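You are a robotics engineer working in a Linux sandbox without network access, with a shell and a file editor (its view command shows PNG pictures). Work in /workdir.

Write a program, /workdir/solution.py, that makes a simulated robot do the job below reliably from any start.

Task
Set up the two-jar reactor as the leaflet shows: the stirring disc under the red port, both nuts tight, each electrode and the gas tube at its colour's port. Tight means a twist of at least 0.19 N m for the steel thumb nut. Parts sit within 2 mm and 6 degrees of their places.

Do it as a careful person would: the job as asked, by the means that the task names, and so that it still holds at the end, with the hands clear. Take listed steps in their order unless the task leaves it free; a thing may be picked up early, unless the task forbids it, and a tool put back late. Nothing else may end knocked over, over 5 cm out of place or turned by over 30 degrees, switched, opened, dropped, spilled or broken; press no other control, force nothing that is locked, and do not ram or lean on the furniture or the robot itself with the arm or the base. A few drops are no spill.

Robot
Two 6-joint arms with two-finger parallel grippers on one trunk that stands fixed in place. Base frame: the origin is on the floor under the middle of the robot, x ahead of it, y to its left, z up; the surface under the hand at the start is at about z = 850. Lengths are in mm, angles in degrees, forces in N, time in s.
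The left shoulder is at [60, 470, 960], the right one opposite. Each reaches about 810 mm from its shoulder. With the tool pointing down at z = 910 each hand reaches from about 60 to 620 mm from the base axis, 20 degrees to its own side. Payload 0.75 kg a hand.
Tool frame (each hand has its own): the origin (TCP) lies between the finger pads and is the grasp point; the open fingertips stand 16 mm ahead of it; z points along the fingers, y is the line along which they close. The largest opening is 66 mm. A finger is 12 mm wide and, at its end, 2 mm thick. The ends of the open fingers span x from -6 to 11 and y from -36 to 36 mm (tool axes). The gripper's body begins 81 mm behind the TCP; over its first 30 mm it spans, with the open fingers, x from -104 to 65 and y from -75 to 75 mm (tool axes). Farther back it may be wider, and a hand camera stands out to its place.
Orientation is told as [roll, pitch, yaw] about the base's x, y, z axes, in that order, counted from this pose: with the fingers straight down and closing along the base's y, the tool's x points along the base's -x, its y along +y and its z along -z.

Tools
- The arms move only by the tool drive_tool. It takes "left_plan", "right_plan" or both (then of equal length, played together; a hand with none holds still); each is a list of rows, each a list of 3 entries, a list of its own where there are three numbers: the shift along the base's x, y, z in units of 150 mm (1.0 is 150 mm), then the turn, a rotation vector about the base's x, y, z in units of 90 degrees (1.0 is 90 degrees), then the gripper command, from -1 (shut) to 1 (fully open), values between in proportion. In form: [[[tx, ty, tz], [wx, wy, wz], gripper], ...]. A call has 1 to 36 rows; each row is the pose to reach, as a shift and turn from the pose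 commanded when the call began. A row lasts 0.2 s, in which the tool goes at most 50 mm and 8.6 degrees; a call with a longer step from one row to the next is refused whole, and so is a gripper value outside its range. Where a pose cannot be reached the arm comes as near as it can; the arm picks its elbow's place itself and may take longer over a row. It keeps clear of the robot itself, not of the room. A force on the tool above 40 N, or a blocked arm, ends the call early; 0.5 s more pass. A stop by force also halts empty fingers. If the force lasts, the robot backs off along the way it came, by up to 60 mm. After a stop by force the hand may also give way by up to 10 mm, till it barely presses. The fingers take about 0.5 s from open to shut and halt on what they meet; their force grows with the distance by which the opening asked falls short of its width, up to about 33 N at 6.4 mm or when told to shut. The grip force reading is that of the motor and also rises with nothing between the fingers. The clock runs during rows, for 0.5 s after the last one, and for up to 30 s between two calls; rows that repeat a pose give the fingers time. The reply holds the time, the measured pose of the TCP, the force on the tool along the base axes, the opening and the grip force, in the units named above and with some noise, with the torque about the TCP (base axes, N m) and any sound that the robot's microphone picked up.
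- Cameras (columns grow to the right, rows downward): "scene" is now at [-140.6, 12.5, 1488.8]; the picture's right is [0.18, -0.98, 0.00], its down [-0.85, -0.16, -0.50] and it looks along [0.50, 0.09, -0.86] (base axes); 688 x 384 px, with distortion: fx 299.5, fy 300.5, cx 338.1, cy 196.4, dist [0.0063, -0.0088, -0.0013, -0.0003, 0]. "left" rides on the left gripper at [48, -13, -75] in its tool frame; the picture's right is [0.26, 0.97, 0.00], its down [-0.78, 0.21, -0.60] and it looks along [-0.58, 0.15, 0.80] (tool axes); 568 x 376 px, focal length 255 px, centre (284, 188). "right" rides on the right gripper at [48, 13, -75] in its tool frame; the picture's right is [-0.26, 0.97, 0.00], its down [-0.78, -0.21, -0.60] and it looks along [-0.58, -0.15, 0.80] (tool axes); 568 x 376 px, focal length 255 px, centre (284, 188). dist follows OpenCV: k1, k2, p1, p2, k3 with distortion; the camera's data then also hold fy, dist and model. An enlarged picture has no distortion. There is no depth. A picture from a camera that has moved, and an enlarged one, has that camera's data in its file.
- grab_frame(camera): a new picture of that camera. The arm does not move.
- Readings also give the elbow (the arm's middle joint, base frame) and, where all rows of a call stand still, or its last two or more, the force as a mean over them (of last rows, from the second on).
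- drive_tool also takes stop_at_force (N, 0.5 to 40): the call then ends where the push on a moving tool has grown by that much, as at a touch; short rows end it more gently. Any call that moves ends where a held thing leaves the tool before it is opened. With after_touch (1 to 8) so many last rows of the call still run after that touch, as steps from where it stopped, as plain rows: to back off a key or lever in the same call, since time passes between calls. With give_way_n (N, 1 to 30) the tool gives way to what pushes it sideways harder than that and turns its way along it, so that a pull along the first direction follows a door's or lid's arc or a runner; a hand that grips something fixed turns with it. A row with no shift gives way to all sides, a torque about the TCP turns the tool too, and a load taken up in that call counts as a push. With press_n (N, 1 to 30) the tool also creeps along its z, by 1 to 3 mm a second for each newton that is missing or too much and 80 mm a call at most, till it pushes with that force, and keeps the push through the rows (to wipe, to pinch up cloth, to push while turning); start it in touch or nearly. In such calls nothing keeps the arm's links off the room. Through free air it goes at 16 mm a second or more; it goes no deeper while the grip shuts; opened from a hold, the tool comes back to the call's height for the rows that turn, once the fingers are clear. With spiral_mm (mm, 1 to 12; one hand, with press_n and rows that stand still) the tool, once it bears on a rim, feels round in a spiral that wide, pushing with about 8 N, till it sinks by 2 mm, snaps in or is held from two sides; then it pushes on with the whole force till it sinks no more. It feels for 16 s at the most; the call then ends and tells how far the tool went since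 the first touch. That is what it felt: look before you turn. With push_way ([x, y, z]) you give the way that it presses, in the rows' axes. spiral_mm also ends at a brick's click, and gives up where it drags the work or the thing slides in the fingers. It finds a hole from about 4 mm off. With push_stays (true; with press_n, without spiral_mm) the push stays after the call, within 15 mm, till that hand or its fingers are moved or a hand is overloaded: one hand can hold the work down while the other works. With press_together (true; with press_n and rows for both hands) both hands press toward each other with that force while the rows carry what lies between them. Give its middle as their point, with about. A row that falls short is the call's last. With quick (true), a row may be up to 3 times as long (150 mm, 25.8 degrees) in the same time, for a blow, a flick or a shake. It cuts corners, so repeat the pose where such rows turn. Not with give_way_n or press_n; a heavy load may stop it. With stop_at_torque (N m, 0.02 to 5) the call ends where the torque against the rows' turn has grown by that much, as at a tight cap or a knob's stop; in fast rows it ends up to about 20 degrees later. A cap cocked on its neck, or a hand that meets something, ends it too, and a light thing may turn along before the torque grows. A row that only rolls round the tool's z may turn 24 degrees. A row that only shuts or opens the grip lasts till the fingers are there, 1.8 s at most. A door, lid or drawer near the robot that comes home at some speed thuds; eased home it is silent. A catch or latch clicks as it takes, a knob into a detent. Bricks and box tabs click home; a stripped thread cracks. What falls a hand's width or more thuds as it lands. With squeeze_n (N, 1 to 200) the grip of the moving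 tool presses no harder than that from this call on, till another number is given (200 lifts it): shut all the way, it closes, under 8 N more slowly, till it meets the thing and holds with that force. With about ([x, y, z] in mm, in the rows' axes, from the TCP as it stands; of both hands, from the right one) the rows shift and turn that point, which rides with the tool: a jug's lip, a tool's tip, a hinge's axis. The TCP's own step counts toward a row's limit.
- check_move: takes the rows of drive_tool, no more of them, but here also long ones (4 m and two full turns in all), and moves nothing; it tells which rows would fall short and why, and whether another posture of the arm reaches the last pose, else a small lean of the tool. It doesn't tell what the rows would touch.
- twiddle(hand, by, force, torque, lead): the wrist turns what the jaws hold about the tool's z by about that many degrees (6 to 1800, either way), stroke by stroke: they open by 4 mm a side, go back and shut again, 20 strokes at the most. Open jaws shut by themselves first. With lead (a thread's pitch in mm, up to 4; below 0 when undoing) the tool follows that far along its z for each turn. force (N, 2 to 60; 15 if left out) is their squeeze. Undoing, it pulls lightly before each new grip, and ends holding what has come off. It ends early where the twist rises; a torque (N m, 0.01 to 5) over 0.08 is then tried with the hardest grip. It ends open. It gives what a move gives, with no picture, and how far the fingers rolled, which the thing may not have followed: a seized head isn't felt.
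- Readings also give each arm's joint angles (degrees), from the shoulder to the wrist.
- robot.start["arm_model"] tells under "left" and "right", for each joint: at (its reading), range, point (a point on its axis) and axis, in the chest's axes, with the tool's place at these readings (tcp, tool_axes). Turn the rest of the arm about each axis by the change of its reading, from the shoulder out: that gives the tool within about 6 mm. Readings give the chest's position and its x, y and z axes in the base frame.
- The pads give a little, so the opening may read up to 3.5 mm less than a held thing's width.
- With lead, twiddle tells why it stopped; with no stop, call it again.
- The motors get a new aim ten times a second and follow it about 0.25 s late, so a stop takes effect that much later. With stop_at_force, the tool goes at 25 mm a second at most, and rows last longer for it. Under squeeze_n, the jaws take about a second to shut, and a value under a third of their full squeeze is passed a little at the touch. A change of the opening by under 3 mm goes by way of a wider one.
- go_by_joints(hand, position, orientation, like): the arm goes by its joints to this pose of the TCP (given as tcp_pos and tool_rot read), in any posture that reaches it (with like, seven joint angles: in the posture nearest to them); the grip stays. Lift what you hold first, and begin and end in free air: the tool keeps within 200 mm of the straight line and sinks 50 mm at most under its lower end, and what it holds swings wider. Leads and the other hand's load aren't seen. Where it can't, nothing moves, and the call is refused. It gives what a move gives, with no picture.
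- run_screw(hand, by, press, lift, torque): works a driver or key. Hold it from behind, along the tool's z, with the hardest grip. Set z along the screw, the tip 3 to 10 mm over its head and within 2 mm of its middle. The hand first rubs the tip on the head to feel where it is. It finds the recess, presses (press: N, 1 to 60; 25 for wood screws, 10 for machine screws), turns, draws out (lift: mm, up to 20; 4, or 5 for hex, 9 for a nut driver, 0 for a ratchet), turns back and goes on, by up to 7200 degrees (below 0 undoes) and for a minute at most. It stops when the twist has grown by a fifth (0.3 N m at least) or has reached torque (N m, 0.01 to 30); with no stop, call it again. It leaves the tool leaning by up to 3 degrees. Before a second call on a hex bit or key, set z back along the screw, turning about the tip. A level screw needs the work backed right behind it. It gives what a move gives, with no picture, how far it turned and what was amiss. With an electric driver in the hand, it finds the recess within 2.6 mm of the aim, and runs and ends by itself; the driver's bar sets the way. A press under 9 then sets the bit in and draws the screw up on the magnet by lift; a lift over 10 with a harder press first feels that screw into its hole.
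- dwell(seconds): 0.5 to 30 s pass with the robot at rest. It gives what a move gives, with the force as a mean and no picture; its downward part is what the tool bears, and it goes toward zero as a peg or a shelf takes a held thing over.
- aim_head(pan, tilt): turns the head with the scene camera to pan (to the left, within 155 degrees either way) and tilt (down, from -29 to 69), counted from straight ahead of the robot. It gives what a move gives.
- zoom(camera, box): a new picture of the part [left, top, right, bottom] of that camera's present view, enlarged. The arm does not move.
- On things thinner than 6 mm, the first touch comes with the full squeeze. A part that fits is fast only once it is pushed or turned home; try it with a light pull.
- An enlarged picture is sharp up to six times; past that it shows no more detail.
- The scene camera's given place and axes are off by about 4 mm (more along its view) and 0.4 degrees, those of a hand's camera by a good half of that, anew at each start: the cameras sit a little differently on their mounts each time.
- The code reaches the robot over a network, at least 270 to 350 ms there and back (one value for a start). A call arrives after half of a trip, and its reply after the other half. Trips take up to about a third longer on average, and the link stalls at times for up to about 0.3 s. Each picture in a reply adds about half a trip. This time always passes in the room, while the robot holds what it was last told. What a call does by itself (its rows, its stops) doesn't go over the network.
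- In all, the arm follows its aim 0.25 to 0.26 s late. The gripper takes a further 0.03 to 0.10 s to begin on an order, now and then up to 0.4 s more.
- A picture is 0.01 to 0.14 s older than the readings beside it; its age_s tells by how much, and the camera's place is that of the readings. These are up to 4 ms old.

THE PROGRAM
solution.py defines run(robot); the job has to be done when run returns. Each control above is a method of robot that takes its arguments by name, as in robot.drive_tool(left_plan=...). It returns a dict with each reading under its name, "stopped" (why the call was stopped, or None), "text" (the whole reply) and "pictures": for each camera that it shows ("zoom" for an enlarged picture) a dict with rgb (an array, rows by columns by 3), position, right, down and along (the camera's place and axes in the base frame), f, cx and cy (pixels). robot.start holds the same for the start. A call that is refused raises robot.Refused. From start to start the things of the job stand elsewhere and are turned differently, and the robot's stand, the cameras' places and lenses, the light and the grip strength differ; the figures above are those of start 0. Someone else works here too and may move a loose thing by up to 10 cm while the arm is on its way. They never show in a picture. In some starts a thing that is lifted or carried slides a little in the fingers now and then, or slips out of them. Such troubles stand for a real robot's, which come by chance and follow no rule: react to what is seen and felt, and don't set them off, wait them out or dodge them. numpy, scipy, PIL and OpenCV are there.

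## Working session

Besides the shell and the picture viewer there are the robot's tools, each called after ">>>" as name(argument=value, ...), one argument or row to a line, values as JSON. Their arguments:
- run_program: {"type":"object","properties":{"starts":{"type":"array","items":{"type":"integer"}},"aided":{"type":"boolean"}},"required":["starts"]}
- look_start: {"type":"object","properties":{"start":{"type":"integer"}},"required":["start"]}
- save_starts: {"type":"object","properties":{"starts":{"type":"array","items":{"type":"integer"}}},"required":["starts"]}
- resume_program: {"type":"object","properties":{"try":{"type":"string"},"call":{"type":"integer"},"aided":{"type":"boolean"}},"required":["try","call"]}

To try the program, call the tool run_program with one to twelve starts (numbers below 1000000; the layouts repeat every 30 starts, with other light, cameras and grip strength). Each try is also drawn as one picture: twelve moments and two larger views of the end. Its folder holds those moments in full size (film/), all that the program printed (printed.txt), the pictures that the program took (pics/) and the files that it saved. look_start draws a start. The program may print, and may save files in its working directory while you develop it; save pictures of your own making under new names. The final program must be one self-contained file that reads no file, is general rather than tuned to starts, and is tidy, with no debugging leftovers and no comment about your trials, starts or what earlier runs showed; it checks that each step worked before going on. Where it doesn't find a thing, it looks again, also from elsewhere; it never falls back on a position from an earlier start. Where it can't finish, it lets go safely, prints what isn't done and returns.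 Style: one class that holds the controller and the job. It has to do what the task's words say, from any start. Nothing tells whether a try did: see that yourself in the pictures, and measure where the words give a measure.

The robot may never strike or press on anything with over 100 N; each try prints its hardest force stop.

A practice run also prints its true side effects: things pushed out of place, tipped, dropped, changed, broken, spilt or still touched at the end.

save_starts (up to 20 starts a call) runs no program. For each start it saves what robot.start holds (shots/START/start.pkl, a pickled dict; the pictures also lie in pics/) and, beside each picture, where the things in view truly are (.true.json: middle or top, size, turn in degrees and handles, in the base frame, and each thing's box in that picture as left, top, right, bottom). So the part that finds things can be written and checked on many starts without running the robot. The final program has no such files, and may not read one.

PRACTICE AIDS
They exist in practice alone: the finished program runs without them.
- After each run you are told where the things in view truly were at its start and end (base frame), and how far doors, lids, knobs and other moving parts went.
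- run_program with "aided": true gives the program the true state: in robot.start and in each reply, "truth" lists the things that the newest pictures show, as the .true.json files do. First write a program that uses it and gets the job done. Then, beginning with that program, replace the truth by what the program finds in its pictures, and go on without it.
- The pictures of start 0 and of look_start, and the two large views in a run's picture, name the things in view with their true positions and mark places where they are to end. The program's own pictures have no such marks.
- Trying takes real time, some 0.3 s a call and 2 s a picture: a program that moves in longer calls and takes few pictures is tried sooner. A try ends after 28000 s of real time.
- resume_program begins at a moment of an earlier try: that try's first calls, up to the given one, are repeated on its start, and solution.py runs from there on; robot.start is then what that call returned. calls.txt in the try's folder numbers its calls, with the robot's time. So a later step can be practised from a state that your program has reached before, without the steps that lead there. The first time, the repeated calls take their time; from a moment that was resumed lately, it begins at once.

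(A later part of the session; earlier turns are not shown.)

```bash
cd /workdir; awk '/plan nut/{p++} p==1' runs/020_start17/log.txt | grep -v ' look \|checkpoint\|nut$\|examine' | sed "s/, ('nut', '\[[0-9.-]* [0-9.-]* [0-9]\.0\]', 0)//; s/, ('jar stand.*//" | cut -c1-150 | tail -n +3
```

```text
159 285s held sc 0.55 n 72 [-0.6 0.0 -0.0 0.1 1.9 0.0]
161 285s host sc 0.84 n 384 [-0.1 0.0 0.4 -0.0 -0.0 -0.1]
165 292s down [1.0 0.4 11.0 0.3 -0.0 0.2] 1.38 [0.8 -1.0 1.6]
166 293s down [1.3 0.2 8.9 0.2 -0.1 0.2] 0 [0.0 0.2 0.9]
167 294s down [1.1 0.6 7.2 0.2 -0.1 0.1] 0 [0.2 -0.1 0.8]
168 296s down [-0.2 0.1 4.9 0.2 -0.0 -0.2] 0 [0.1 0.2 1.6]
169 296s down [0.2 -0.0 4.0 0.1 -0.1 -0.2] 1.29 [0.0 1.7 4.7]
170 298s down [0.4 0.4 0.4 0.1 0.1 0.3] 0 [0.2 1.0 1.4]
171 299s down [0.5 0.9 -0.5 0.2 0.1 0.3] 1.29 [-2.4 2.5 11.2]
172 300s down [0.7 0.7 -0.5 0.0 -0.2 0.2] 3.46 [-4.0 4.3 14.1]
173 301s down [1.1 0.9 -1.3 0.0 -0.4 0.1] 4.93 [-3.0 6.0 16.4]
174 302s down [1.2 0.6 -2.1 -0.1 -0.5 0.0] 6.32 [-3.4 6.7 17.2]
179 310s commanded [-1.6 1.5 -5.0 0.5 0.6 0.0]
181 313s regrip 0.00 [0.6 -1.0 7.6 0.2 -0.1 0.1] [-0.4 -0.4 -0.3 0.4 -0.0 -0.3]
182 315s back [-0.2 -1.5 4.5 0.7 -0.2 140.4] 0.03
184 317s truth [('nut', '[0.0 98.0 115.0]', 0)]
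185 319s gripped [0.6 0.4 4.0 0.8 -0.4 140.6] 24.80 [0.6 0.0 -0.6] 19.10
186 323s turned 278.74 5.53 [1.8 0.0 3.6 -0.2 0.4 -138.3] 0.02 [3.9 -3.1 0.0] None
188 328s back [-0.7 0.9 3.2 1.1 -0.6 139.8] -0.02
189 329s gripped [0.8 1.3 3.3 0.8 -0.5 140.3] 24.90 [1.5 -0.2 0.9] 19.30
190 334s turned 278.39 4.75 [1.7 0.1 3.2 -0.5 0.5 -138.2] 0.05 [4.5 -3.9 0.0] None
192 339s back [-0.9 0.6 3.2 1.1 -0.5 139.8] -0.00
193 340s gripped [0.5 1.0 3.3 0.8 -0.5 140.6] 24.80 [1.6 -0.2 1.9] 18.80
194 344s turned 279.32 3.98 [-0.0 0.2 2.8 -0.6 1.0 -139.0] 0.05 [-1.5 0.8 2.6] None
196 349s back [-0.3 0.8 2.7 1.1 -0.5 140.1] -0.03
197 349s truth [('nut', '[0.0 98.0 113.0]', 0)]
198 351s gripped [0.4 1.1 2.8 0.9 -0.6 140.5] 24.80 [3.0 -1.3 -0.2] 18.80
199 356s turned 278.89 3.20 [-0.7 0.2 2.3 -0.7 1.2 -138.7] 0.01 [-1.7 0.7 2.6] None
201 360s back [-0.5 0.9 2.4 1.2 -0.4 140.2] 0.02
202 362s gripped [0.3 0.9 2.3 1.1 -0.4 140.5] 25.10 [2.3 -0.2 -0.5] 19.60
203 366s turned 278.64 2.43 [-0.6 0.3 2.4 -0.8 1.0 -138.5] 0.05 [-0.1 0.0 0.3] None
205 371s back [-0.7 0.9 2.4 1.2 -0.6 140.5] 0.03
206 373s gripped [-0.2 1.0 2.4 1.0 -0.5 140.8] 25.10 [0.9 -0.3 0.4] 19.20
207 377s turned 279.41 1.65 [0.6 0.6 2.8 -0.7 0.9 -138.6] 0.03 [1.9 -2.3 -0.1] None
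209 382s back [-0.6 0.9 2.9 1.1 -0.5 140.2] -0.00
212 384s truth [('nut', '[-1.0 98.0 110.0]', 0)]
213 386s gripped [-0.1 -0.3 2.2 0.9 -0.2 140.7] 25.20 [-2.4 2.7 4.2] 18.60
214 391s turned 279.13 0.88 [1.4 0.8 1.3 -0.3 0.7 -138.5] 0.02 [0.7 -0.1 1.8] None
216 396s back [-0.4 -0.4 1.0 0.9 -0.4 139.8] -0.04
217 397s gripped [-0.2 -0.4 1.0 0.9 -0.3 140.2] 25.10 [-1.8 1.8 1.8] 19.10
218 401s turned 278.62 0.10 [1.3 0.4 0.1 -0.5 0.8 -138.4] 0.03 [1.2 -1.0 -0.3] None
220 406s back [-0.3 0.0 0.0 1.0 -0.4 140.4] -0.00
221 408s gripped [-0.2 0.1 0.0 1.0 -0.4 140.6] 24.90 [0.3 0.0 3.1] 21.00
223 411s turned 77.10 0 [-1.2 0.4 -0.0 0.9 0.3 63.6] -0.05 [-2.5 0.5 -4.6] stopped in row 7 (left hand): the torque grew by the amount asked; the comm
227 417s tight -29.71 -27.62 0.22 None
228 418s tight -27.90 -25.62 0.28 None
229 420s tight -25.75 -23.62 0.29 None
230 421s tight -24.18 -21.62 0.34 None
231 423s tight -22.17 -19.62 0.34 None
232 424s tight -19.68 -17.62 0.28 None
233 425s tight -18.10 -15.62 0.26 None
234 427s tight -15.82 -13.62 0.25 None
235 428s tight -13.40 -11.62 0.26 None
236 430s tight -11.44 -9.62 0.26 None
237 431s tight -9.04 -7.62 0.18 None
238 432s tight -6.68 -5.62 0.15 None
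239 434s tight -4.71 -3.62 0.17 None
240 435s tight -2.53 -1.62 0.12 None
241 437s tight 0.17 0.38 0.04 None
242 438s tight 2.13 2.38 0.01 None
243 440s tight 4.38 4.38 -0.06 None
244 441s tight 5.55 6.38 0.11 None
245 442s tight 7.39 8.38 0.17 None
246 444s tight 8.68 10.38 0.24 None
247 445s tight 10.22 12.38 0.27 None
248 447s tight 12.17 14.38 0.33 None
249 448s tight 13.83 16.38 0.39 None
250 450s tight 16.11 18.38 0.36 None
251 451s tight 18.01 20.38 0.42 None
254 453s truth [('lid', '[-1.0 0.0 97.0]', 0), ('nut', '[-1.0 98.0 109.0]', 0)]
256 456s truth [('nut', '[-1.0 98.0 109.0]', 0)]
```

```bash
cd /workdir; ls; wc -l src/*.py dev/*.py; cat solution.py
```

```text
dev
pics
runs
shots
solution.py
src
start0
   343 src/a_geometry.py
   164 src/b_things.py
   277 src/c_vision.py
   326 src/d_robot.py
   416 src/e_handling.py
     9 dev/a1.py
     7 dev/a2.py
    27 dev/a3.py
    30 dev/a4.py
    13 dev/a5.py
    10 dev/a6.py
    80 dev/base.py
    23 dev/dims.py
    18 dev/fake.py
  1526 dev/job.py
    17 dev/lay.py
    43 dev/m_finger.py
    31 dev/m_lid.py
    16 dev/m_stand.py
    21 dev/m_world.py
     9 dev/m_world2.py
    24 dev/m_world3.py
     2 dev/mk.py
     6 dev/ov.py
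    13 dev/plot.py
    17 dev/replay.py
    13 dev/rv.py
    69 dev/shape.py
    19 dev/sheet.py
    38 dev/sim.py
    10 dev/t_first.py
    16 dev/t_hint.py
    25 dev/t_kin.py
    21 dev/t_plan.py
    16 dev/t_scene.py
   121 dev/vis.py
    89 dev/wrap.py
  3905 total
import sys
sys.path.insert(0,'/workdir/dev')
from wrap import *
def run(robot):
    s=Aided(robot);s.find_stand();s.survey()
    s.make_room()
    s.todo=[STEPS[k] for k in (5,6,7,8,11)]
    s.go(room=False)
```

```bash
cd /workdir; cat src/a_geometry.py src/b_things.py
```

```text
"""Sets up the two-jar reactor.

Lengths are in mm, poses are 4 x 4 matrices. The work frame has its origin on the mat under the
middle of the stand, x away from the robot, y to the left and z up. The joint readings are off by
some degrees, so each arm is calibrated against the set-up board in every picture that it takes.
"""
from types import SimpleNamespace as Record

import cv2
import numpy as np
from numpy.linalg import inv, norm
from scipy.spatial.transform import Rotation

cv2.setNumThreads(1)

DEG = np.pi / 180
X, Y, Z = 0, 1, 2
UP = np.array([0., 0., 1.])


# ---------------------------------------------------------------- poses

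def shift(x=0., y=0., z=0.):
    T = np.eye(4)
    T[:3, 3] = x, y, z
    return T


def spin(axis, angle):
    """A turn about a coordinate axis; an array of angles gives an array of poses."""
    i, j = (axis + 1) % 3, (axis + 2) % 3
    T = np.tile(np.eye(4), np.shape(angle) + (1, 1))
    T[..., i, i] = T[..., j, j] = np.cos(angle)
    T[..., j, i] = np.sin(angle)
    T[..., i, j] = -np.sin(angle)
    return T


def framed(axes, place):
    T = shift(*place)
    T[:3, :3] = Rotation.from_matrix(axes).as_matrix()
    return T


def gap(goal, pose):
    """The shift and the rotation vector that take pose to goal."""
    turn = Rotation.from_matrix(goal[:3, :3] @ pose[:3, :3].T).as_rotvec()
    return np.r_[goal[:3, 3] - pose[:3, 3], turn]


def nudged(pose, step):
    """The pose after a shift and a turn about its own origin, both in the outer axes."""
    T = shift(*(pose[:3, 3] + step[:3]))
    T[:3, :3] = cv2.Rodrigues(np.array(step[3:], float))[0] @ pose[:3, :3]
    return T


def carry(pose, points):
    return points @ pose[..., :3, :3].swapaxes(-1, -2) + pose[..., None, :3, 3]


def point(pose, x=0., y=0., z=0.):
    return pose[..., :3, :] @ [x, y, z, 1.]


def unit(v):
    return v / (norm(v, axis=-1, keepdims=True) + 1e-12)


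def lean(pose):
    """Degrees between the pose's z and the vertical."""
    return np.arccos(np.clip(pose[..., 2, 2], -1, 1)) / DEG


def spread(shifts, degrees):
    """Covariance of a pose from its standard deviations."""
    return np.diag(np.r_[np.broadcast_to(shifts, 3), np.broadcast_to(degrees, 3) * DEG] ** 2)


def turned_spread(cov, pose):
    """A covariance told in the axes of pose, in the outer axes."""
    R = np.kron(np.eye(2), pose[:3, :3])
    return R @ cov @ R.T


# ---------------------------------------------------------------- solids

def tube(radius, low, high, bore=0., x=0., y=0.):
    return Record(kind='tube', a=np.array([x, y, low], float), b=np.array([x, y, high], float),
                  radius=radius, bore=bore, skins={})


def rod(a, b, radius):
    """A cylinder whose ends show no edge."""
    return Record(kind='rod', a=np.array(a, float), b=np.array(b, float), radius=radius, bore=0.,
                  skins={})


def ring(radius, z, x=0., y=0.):
    """A circle on a level face: a hole's rim or a colour mark."""
    return Record(kind='ring', a=np.array([x, y, z], float), radius=radius)


def block(low, high, corner=0.):
    return Record(kind='block', a=np.array(low, float), b=np.array(high, float), corner=corner,
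                  normals=np.r_[np.eye(3), -np.eye(3)], bounds=np.r_[high, np.negative(low)],
                  skins={})


def wedge(faces):
    """A convex solid given by rows (normal, bound); it only hides what lies behind it."""
    faces = np.array(faces, float)
    return Record(kind='wedge', normals=faces[:, :3], bounds=faces[:, 3])


def wire(a, b):
    return Record(kind='wire', a=np.array(a, float), b=np.array(b, float))


def body(name, solids, pose=None, clear=False):
    return Record(name=name, solids=solids, pose=np.eye(4) if pose is None else pose, clear=clear)


def outline(solids, eye):
    """Points and tangents of the edges and silhouettes of solids, as seen from eye."""
    points, tangents = [], []

    def circle(centre, radius):
        t = np.linspace(0, 2 * np.pi, int(11 * radius ** .5), endpoint=False)
        points.append(centre + radius * np.c_[np.cos(t), np.sin(t), 0 * t])
        tangents.append(np.c_[-np.sin(t), np.cos(t), 0 * t])

    def line(a, b, trim=0.):
        length = norm(b - a)
        if length > 2 * trim + 1:
            count = int(3 * length ** .5)
            along = trim + (length - 2 * trim) * (np.arange(count)[:, None] + .5) / count
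            points.append(a + along * (b - a) / length)
            tangents.append(np.tile((b - a) / length, (count, 1)))

    for s in solids:
        if s.kind == 'ring':
            circle(s.a, s.radius)
        elif s.kind == 'wire':
            line(s.a, s.b)
        elif s.kind == 'block':
            for k in range(3):
                for first in (s.a, s.b):
                    for second in (s.a, s.b):
                        ends = np.array([s.a, s.b])
                        ends[:, k - 1], ends[:, k - 2] = first[k - 1], second[k - 2]
                        line(*ends, s.corner)
        elif s.kind in ('tube', 'rod'):
            if s.kind == 'tube':
                for radius in filter(None, (s.radius, s.bore)):
                    circle(s.a, radius)
                    circle(s.b, radius)
            axis = unit(s.b - s.a)
            side = eye - s.a - (eye - s.a) @ axis * axis
            c = s.radius / (norm(side) + 1e-9)
            if c < 1:
                across = np.cross(axis, unit(side)) * (1 - c * c) ** .5
                for offset in (c * unit(side) + across, c * unit(side) - across):
                    line(s.a + s.radius * offset, s.b + s.radius * offset)
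    return np.vstack(points), np.vstack(tangents)


def hidden(bodies, eye, points):
    """Which points some body hides from eye."""
    covered = np.zeros(len(points), bool)
    for b in bodies:
        if b.clear:
            continue
        back = inv(b.pose)
        start = point(back, *eye)
        rays = carry(back, points) - start
        length = norm(rays, axis=1)
        rays /= length[:, None]
        for s in b.solids:
            if s.kind in ('block', 'wedge'):
                slope = rays @ s.normals.T + 1e-9
                cross = (s.bounds - s.normals @ start) / slope
                enter = np.where(slope < 0, cross, 0).max(1)
                leave = np.where(slope > 0, cross, length[:, None]).min(1)
                covered |= np.minimum(leave, length) - np.maximum(enter, 0) > .4
            elif s.kind in ('tube', 'rod'):
                axis = unit(s.b - s.a)
                height, slope = (start - s.a) @ axis, rays @ axis + 1e-9
                ends = np.sort([-height / slope, (norm(s.b - s.a) - height) / slope], axis=0)
                enter, leave = np.maximum(ends[0], 0), np.minimum(ends[1], length)
                side, flat = start - s.a - height * axis, rays - slope[:, None] * axis
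                A, B = (flat * flat).sum(1) + 1e-12, flat @ side
                radii = np.array([[s.radius - .05], [s.bore + .05]])
                root = np.sqrt(np.maximum(B * B - A * (side @ side - radii ** 2), 0))
                inside = np.minimum((root - B) / A, leave) - np.maximum((-root - B) / A, enter)
                covered |= inside[0] - np.maximum(inside[1], 0) > .4
    return covered


def skin(solids, step):
    """Points on the surfaces of solids, about step apart."""
    def grid(low, high):
        return np.linspace(low, high, int(np.ceil(abs(high - low) / step)) + 1)

    def surface(s):
        if s.kind == 'block':
            lines = list(map(grid, s.a, s.b))
            faces = [lines[:k] + [[s.a[k], s.b[k]]] + lines[k + 1:] for k in range(3)]
            return [np.stack(np.meshgrid(*face), -1).reshape(-1, 3) for face in faces]
        axis = unit(s.b - s.a)
        u = unit(np.cross(axis, [1, .001, 0]))
        t = np.linspace(0, 2 * np.pi, 4 * max(2, int(1.8 * s.radius / step)), endpoint=False)
        radial = np.cos(t)[:, None] * u + np.sin(t)[:, None] * np.cross(axis, u)
        return ([s.a + h * axis + s.radius * radial for h in grid(0, norm(s.b - s.a))]
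                + [end + r * radial for end in (s.a, s.b) for r in grid(s.bore, s.radius)])

    solids = [s for s in solids if s.kind in ('block', 'tube', 'rod')]
    for s in solids:
        if step not in s.skins:
            s.skins[step] = np.vstack(surface(s))
    return np.vstack([s.skins[step] for s in solids])


# ---------------------------------------------------------------- the arm and its hand

SIDES = {'left': 1, 'right': -1}
AXES = (Z, Y, Y, Z, Y, Z)
LINKS = np.array([[0, 0, 0], [59.55, 0, 300], [0, 0, 300], [0, 0, 0], [0, 0, 0], [0, 0, 199.7]])
JOINT_RANGE = np.array([[-120, -95, 32, -160, 14, -165], [120, 64, 170, 160, 120, 165]]) * DEG
FRICTION_LAG = np.array([.17, .6, .33, .12, .12, .12]) * DEG
EASY_REACH = 580.
DOWN = spin(Y, np.pi)
WIDEST = 66.
FINGER_TIP = 16.
PAD_MIDDLE = 3.7
FINGER_EDGE = 8.6

# An arm's errors: 6 joint offsets, 7 link shifts, the base's and the tool's turn, and a small
# remainder of the pose that holds only near the present posture.
OFFSETS, SHIFTS, BASE_TURN, TOOL_TURN, REMAINDER = (
    slice(0, 6), slice(6, 27), slice(27, 30), slice(30, 33), slice(33, 39))
ERROR_SIZES = np.r_[[3 * DEG] * 6, [10] * 3, [2.5] * 15, [3] * 3, [.4 * DEG] * 3, [.3 * DEG] * 3,
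                    [.4] * 3, [.12 * DEG] * 3]


def forward(joints, errors=np.zeros(39)):
    """The tool's pose from the shoulder, and how it changes with each of the errors."""
    shifts = errors[SHIFTS].reshape(7, 3)
    frames = [nudged(np.eye(4), np.r_[shifts[0], errors[BASE_TURN]])]
    pivots = []
    for axis, angle, link in zip(AXES, joints + errors[OFFSETS], LINKS + shifts[1:]):
        pivots.append((frames[-1][:3, axis], frames[-1][:3, 3]))
        frames.append(frames[-1] @ spin(axis, angle) @ shift(*link))
    tool = frames[-1] @ nudged(np.eye(4), np.r_[0, 0, 0, errors[TOOL_TURN]])
    pivots += [(axis, shifts[0]) for axis in np.eye(3)]
    axes, centres = np.array(pivots).swapaxes(0, 1)
    swings = np.c_[np.cross(axes, tool[:3, 3] - centres), axes].T
    slopes = np.zeros((6, 39))
    slopes[:, OFFSETS], slopes[:, BASE_TURN] = swings[:, :6], swings[:, 6:]
    slopes[:3, SHIFTS] = np.hstack([frame[:3, :3] for frame in frames])
    slopes[3:, TOOL_TURN] = tool[:3, :3]
    slopes[:, REMAINDER] = np.eye(6)
    return nudged(tool, errors[REMAINDER]), slopes


def inverse(tool):
    """Joint angles, elbow up, for tool poses told from the shoulder."""
    upper, fore = norm(LINKS[1]), norm(LINKS[2])
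    bend = np.arctan2(LINKS[1, X], LINKS[1, Z])
    wrist = point(tool, z=-LINKS[5, Z])
    span = norm(wrist, axis=-1)
    waist = np.arctan2(wrist[..., Y], wrist[..., X])
    slant = np.arccos(wrist[..., Z] / span)
    spare = (upper ** 2 - fore ** 2) / span
    shoulder = slant - np.arccos(np.clip((span + spare) / (2 * upper), -1, 1)) - bend
    forearm = slant + np.arccos(np.clip((span - spare) / (2 * fore), -1, 1))
    M = spin(Y, -forearm) @ spin(Z, -waist) @ tool
    return np.stack([waist, shoulder, forearm - shoulder, np.arctan2(M[..., 1, 2], M[..., 0, 2]),
                     lean(M) * DEG, np.arctan2(M[..., 2, 1], -M[..., 2, 0])], -1)


def camera_mount(side):
    axes = np.array([[.256, .9667, 0], [-.7756, .2054, -.5968], [-.577, .1527, .8024]])
    if side < 0:
        axes *= [[-1, 1, -1], [1, -1, 1], [1, -1, 1]]
    return framed(axes.T, (47.6, -12.66 * side, -74.8))


def finger_edges(opening):
    """The sharp edges of the fingertips, in the tool frame."""
    edges = []
    for s in (-1, 1):
        front = np.array([8.56, s * (opening / 2 - .11), 16.])
        back = np.array([-1.17, s * (opening / 2 - .11), 16.1])
        outer = front + [0, s * 2.19, 0]
        inner_way, outer_way = np.array([-.361, s * .1, -1]), np.array([.202, s * .428, -1])
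        edges += [wire(front - [1.5, 0, 0], back + [1.5, 0, 0]),
                  wire(back + 2 * inner_way, back + 55 * inner_way),
                  wire(outer + 2 * outer_way, outer + 28 * outer_way)]
    return edges


def finger_covers(opening):
    """Convex covers of the fingers, a little too large."""
    return [wedge([[0, 0, 1, 16.6], [0, 0, -1, 85], [-1, 0, .37, 7.8], [1, 0, .29, 13.9],
                   [0, -s, -.08, -opening / 2 - .7], [0, s, .47, opening / 2 + 10.4]])
            for s in (-1, 1)]


HAND_BODY = skin([block((-18, -75, -105), (18, 75, -81)), block((-33, -38, -140), (25, 38, -81)),
                  block((45, -23, -92), (65, 23, -70)), block((-104, -21, -135), (-50, 21, -86)),
                  rod((0, 0, -140), (0, 0, -235), 36)], 12)


def hand_points(opening):
    """Points on the hand in the tool frame, and the room that each of them likes to have."""
    points = []
    for back in (0, 3, 6, 9, 12, 15, 18, 21, 25, 32, 40, 50, 62, 75, 88):
        low, high = -1.2 - .37 * min(back, 60), 8.6 + .22 * back + .15 * max(back - 32, 0)
        thick = min(2.2 + .45 * back, 26)
        points += [(x, s * (opening / 2 + y), FINGER_TIP - back) for s in (-1, 1)
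                   for x in np.linspace(low, min(high, 28), 5) for y in (.1 * back, thick)]
    points = np.r_[points, HAND_BODY]
    return points, np.interp(points[:, Z], [-80, FINGER_TIP], [13, 4])


def straight(start, goal):
    """The straight way between two poses, as a function from 0 to 1."""
    step = gap(goal, start)
    return lambda t: nudged(start, t * step)


def stepped(way, pace, least=1):
    """Poses along a way, one for each row, that start and stop gently."""
    marks = [way(t) for t in np.linspace(0, 1, 9)]
    steps = np.array([gap(b, a) for a, b in zip(marks, marks[1:])])
    rows = 8 * max(norm(steps[:, :3], axis=1).max() / pace,
                   norm(steps[:, 3:], axis=1).max() / (6 * DEG))
    if rows < .02 and not least:
        return []
    speeds = np.r_[.4, np.ones(int(rows)), .4] if rows > 1 else np.ones(1)
    speeds = np.r_[.4, speeds[1:-1], 1, .4] if speeds.sum() < rows else speeds
    return [way(t) for t in np.cumsum(speeds) / speeds.sum()]


# ---------------------------------------------------------------- the things of the job

MAT_HEIGHT = 856.
TABLE = -6.
MAT = block((-87.5, -390, TABLE), (127.7, 390, 0), 12)
HOLDER_HOLES = [(102, y) for y in (-50, 0, 50)]
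HOLDER_TOP, RACK_TOP = 12., 77.2
BOARD = [MAT, block((88, -70, 0), (116, 70, HOLDER_TOP), 3),
         *[ring(5.8, HOLDER_TOP, *at) for at in HOLDER_HOLES],
         block((19.7, -386, 70), (110, -144, RACK_TOP), 1)]
RACK_SHADE = [wedge([[1, 0, 0, 110], [-1, 0, 0, -21], [0, 1, 0, -144], [0, -1, 0, 386],
                     [0, 0, 1, 70], [0, 0, -1, 0]])]
LEAFLET = [block((-1, -131, 0), (1, 291, 315))]
LEAFLET_POSE = shift(135) @ spin(Y, 32 * DEG)

WELL_Y, POST_Y, FLOOR, WELL_TOP, POST_TOP, STUD_TOP = 52., 98., 14., 26., 92., 113.4
STAND = [block((-37.4, -109.8, 2), (37.4, 109.8, FLOOR - .8), 1)] + [
    solid for s in (-1, 1) for solid in (
        tube(33.85, FLOOR - .6, WELL_TOP - .3, 28.8, y=s * WELL_Y),
        tube(5, FLOOR - .6, 87.3, y=s * POST_Y), tube(10.9, 87.3, POST_TOP, y=s * POST_Y),
        tube(2.7, POST_TOP, STUD_TOP - .7, y=s * POST_Y))]

PORTS = {'red': (-14, 59), 'green': (14, 59), 'yellow': (-14, -59), 'blue': (14, -59)}
LEG_Y, LID_TOP = 39., 10.
LID = [block((-28, -110, 0), (28, 110, LID_TOP), 7)]
LID += [ring(r, LID_TOP, 0, s * y) for s in (-1, 1) for r, y in ((3.5, POST_Y), (4.5, LEG_Y))]
LID += [ring(r, LID_TOP, *at) for at in PORTS.values() for r in (5.7, 11.4)]

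ELECTRODE = [tube(3, 0, 72), tube(7, 72, 90), tube(1, 90, 102)]
BRIDGE = [rod((0, -26, 113), (0, 26, 113), 4)] + [
    solid for s in (-1, 1) for solid in (
        tube(4, 0, 62, y=s * LEG_Y), tube(7, 62, 68, y=s * LEG_Y),
        rod((0, s * LEG_Y, 68), (0, s * LEG_Y, 100), 4))]
JAR_BORE = 25.8
SHAPES = {
    'jar': [tube(28.45, 1, 70, JAR_BORE)],
    'disc': [tube(10, 3, 7)],
    'collar': [rod((0, 0, 0), (0, 0, 7.2), 24.5), tube(29, 7.2, 15, 21)],
    'lid': LID,
    'nut': [rod((0, 0, 0), (0, 0, 4.5), 6), tube(12.8, 4.5, 13), ring(3.3, 13)],
    'bushing': [tube(5.3, 0, 9), tube(8, 9, 18), ring(3.2, 18)],
    'red': ELECTRODE, 'green': ELECTRODE, 'yellow': ELECTRODE,
    'blue': [tube(3, 0, 61), tube(5.2, 61, 70), tube(8, 70, 90), tube(2, 90, 104)],
    'bridge': BRIDGE,
}

# How each part is gripped: its width there, how low on it the fingertips may reach, how far
# behind the tips its middle lies, and how far the tool may lean from the part's axis.
GRIPS = {name: Record(width=w, floor=f, depth=d, lean=l) for names, (w, f, d, l) in {
    ('jar',): (57, 44, 14, 50), ('disc',): (20, 5.5, 2.5, 50), ('collar',): (58, 8, 4, 50),
    ('lid',): (56, 1.5, 5, 40), ('nut',): (26, 3.5, 5.5, 50), ('bushing',): (16, 10.2, 5, 70),
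    ('red', 'green', 'yellow'): (14, 74, 8, 70), ('blue',): (16, 73, 8, 70),
    ('bridge',): (8, 105, 8, 50)}.items() for name in names}
LONG_PARTS = ('lid', 'bridge')
LOOKS = {n: Record(hint=.15) for n in ('jar', 'collar', 'disc', 'nut', 'bushing')}
HUES = {'collar': (6, 17, 130), 'red': (172, 5, 110), 'green': (55, 88, 90),
        'yellow': (17, 32, 120), 'blue': (107, 122, 110)}
SURVEY = {'left': [(0, 50), (-55, 130), (-55, 380), (55, 420), (170, 400), (55, 210), (65, 40)],
          'right': [(0, -50), (-55, -200), (-55, -420), (70, -450), (180, -370), (180, -200),
                    (65, -100)]}
HOVER = 14.
NUT_DROP, PITCH, TIGHT = 6.3, 1., .27
SECOND_MOUTH = {'jar': 6.5, 'blue': 9.}
PECKS = [(0, 0)] * 2 + [(r * np.cos(a * DEG), r * np.sin(a * DEG)) for r, angles in (
    (1.4, (0, 180, 60, 240, 120, 300)), (2.7, (0, 180, 90, 270, 45, 225, 135, 315))) for a in angles]
LID_CLEAR_X = -64.
AWKWARD = 25.
SPARE_SPOTS = [(-66, y) for y in range(-120, 121, 40)] + [
    (x, y) for x in (-60, 0, 60) for y in (180, 250, 320)] + [(-60, -200), (-60, -270)]


def place(name, seat, depth):
    """A step of the leaflet: a part, its pose on the stand, and how far it sinks into it."""
    return Record(name=name, seat=seat, depth=depth)


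LID_SEAT = shift(z=POST_TOP)
STEPS = [
    *[place('jar', shift(0, s * WELL_Y, FLOOR), WELL_TOP - FLOOR) for s in (-1, 1)],
    place('disc', shift(0, WELL_Y, FLOOR + 4), 66),
    *[place('collar', shift(0, s * WELL_Y, POST_TOP - 15), 7) for s in (-1, 1)],
    place('lid', LID_SEAT, STUD_TOP - POST_TOP),
    *[place('nut', LID_SEAT @ shift(0, s * POST_Y, LID_TOP), STUD_TOP - POST_TOP - LID_TOP)
      for s in (1, -1)],
    *[place('bushing', LID_SEAT @ shift(*PORTS[colour], LID_TOP - 9), 9)
      for colour in ('green', 'red', 'yellow')],
    *[place(colour, LID_SEAT @ shift(*PORTS[colour], LID_TOP + 9 - 72), 72)
      for colour in ('green', 'red', 'yellow')],
    place('blue', LID_SEAT @ shift(*PORTS['blue'], LID_TOP - 70), 70),
    place('bridge', LID_SEAT @ shift(z=LID_TOP - 62), 62)]


def mouth_marks(name):
    """Points round the openings that a part goes into, from the middle between them."""
    apart = {'lid': POST_Y, 'bridge': LEG_Y}.get(name, 0)
    radius = 29 if name in ('jar', 'disc', 'collar') else 9
    circle = point(spin(Z, np.arange(8) * np.pi / 4), radius)
    return np.r_[circle + [0, apart, 0], circle - [0, apart, 0]]


def part(name, pose):
    return body(name, SHAPES[name], pose, clear=name == 'jar')


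def extent(thing):
    """Points on a thing, in the work frame."""
    return carry(thing.pose, skin(thing.solids, 8))


def middle(thing):
    points = extent(thing)
    return (points.min(0) + points.max(0)) / 2


def grasp(name, tilt):
    """The tool's pose on a part, leaning by tilt about the line along which the fingers close."""
    g = GRIPS[name]
    height = g.floor + g.depth * np.cos(tilt) + 4.9 * abs(np.sin(tilt))
    across = spin(Z, np.pi / 2 * (name in LONG_PARTS))
    return (shift(z=height) @ across @ spin(Y, -tilt) @ DOWN
            @ shift(-1 if name == 'nut' else -PAD_MIDDLE, 0, g.depth - FINGER_TIP))


# ---------------------------------------------------------------- room to move

CELL, CORNER, CELLS = 1.5, np.array([-450., -780.]), (600, 1040)
MARGINS = np.array([0, 1.5, 3, 4.5, 6, 9, 12, 15, 21])


def cells_of(points):
    """The height map's cells under points, counted row by row."""
    row, column = (np.clip((points[..., k] - CORNER[k]) / CELL, 0, CELLS[k] - 1).astype(int)
                   for k in (X, Y))
    return row * CELLS[Y] + column


def piled(heights, bodies):
    """A height map with the bodies added."""
    heights = heights.copy()
    for b in bodies:
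        points = carry(b.pose, skin(b.solids, 1.2))
        np.maximum.at(heights.ravel(), cells_of(points), points[:, Z].astype(np.float32))
    return heights


def widened(heights):
    """The height map grown sideways by each of the margins."""
    layers = [heights]
    for count, step in enumerate(np.diff(MARGINS / CELL).round().astype(int)):
        form = cv2.MORPH_RECT if count == 1 else cv2.MORPH_ELLIPSE
        layers.append(cv2.dilate(layers[-1], cv2.getStructuringElement(form, (2 * step + 1,) * 2)))
    return [layer.ravel() for layer in layers]


def clearance(terrain, points, below=0.):
    """How far each point, lowered by below, is from the terrain sideways; -1 inside it."""
    cells, heights = cells_of(points), points[..., Z] - below
    near = terrain[-1][cells] >= heights
    cells, heights = cells[near], heights[near]
    room = np.full(near.shape, MARGINS[-1])
    room[near] = np.r_[-1, MARGINS][sum(layer[cells] < heights for layer in terrain)]
    return room
```

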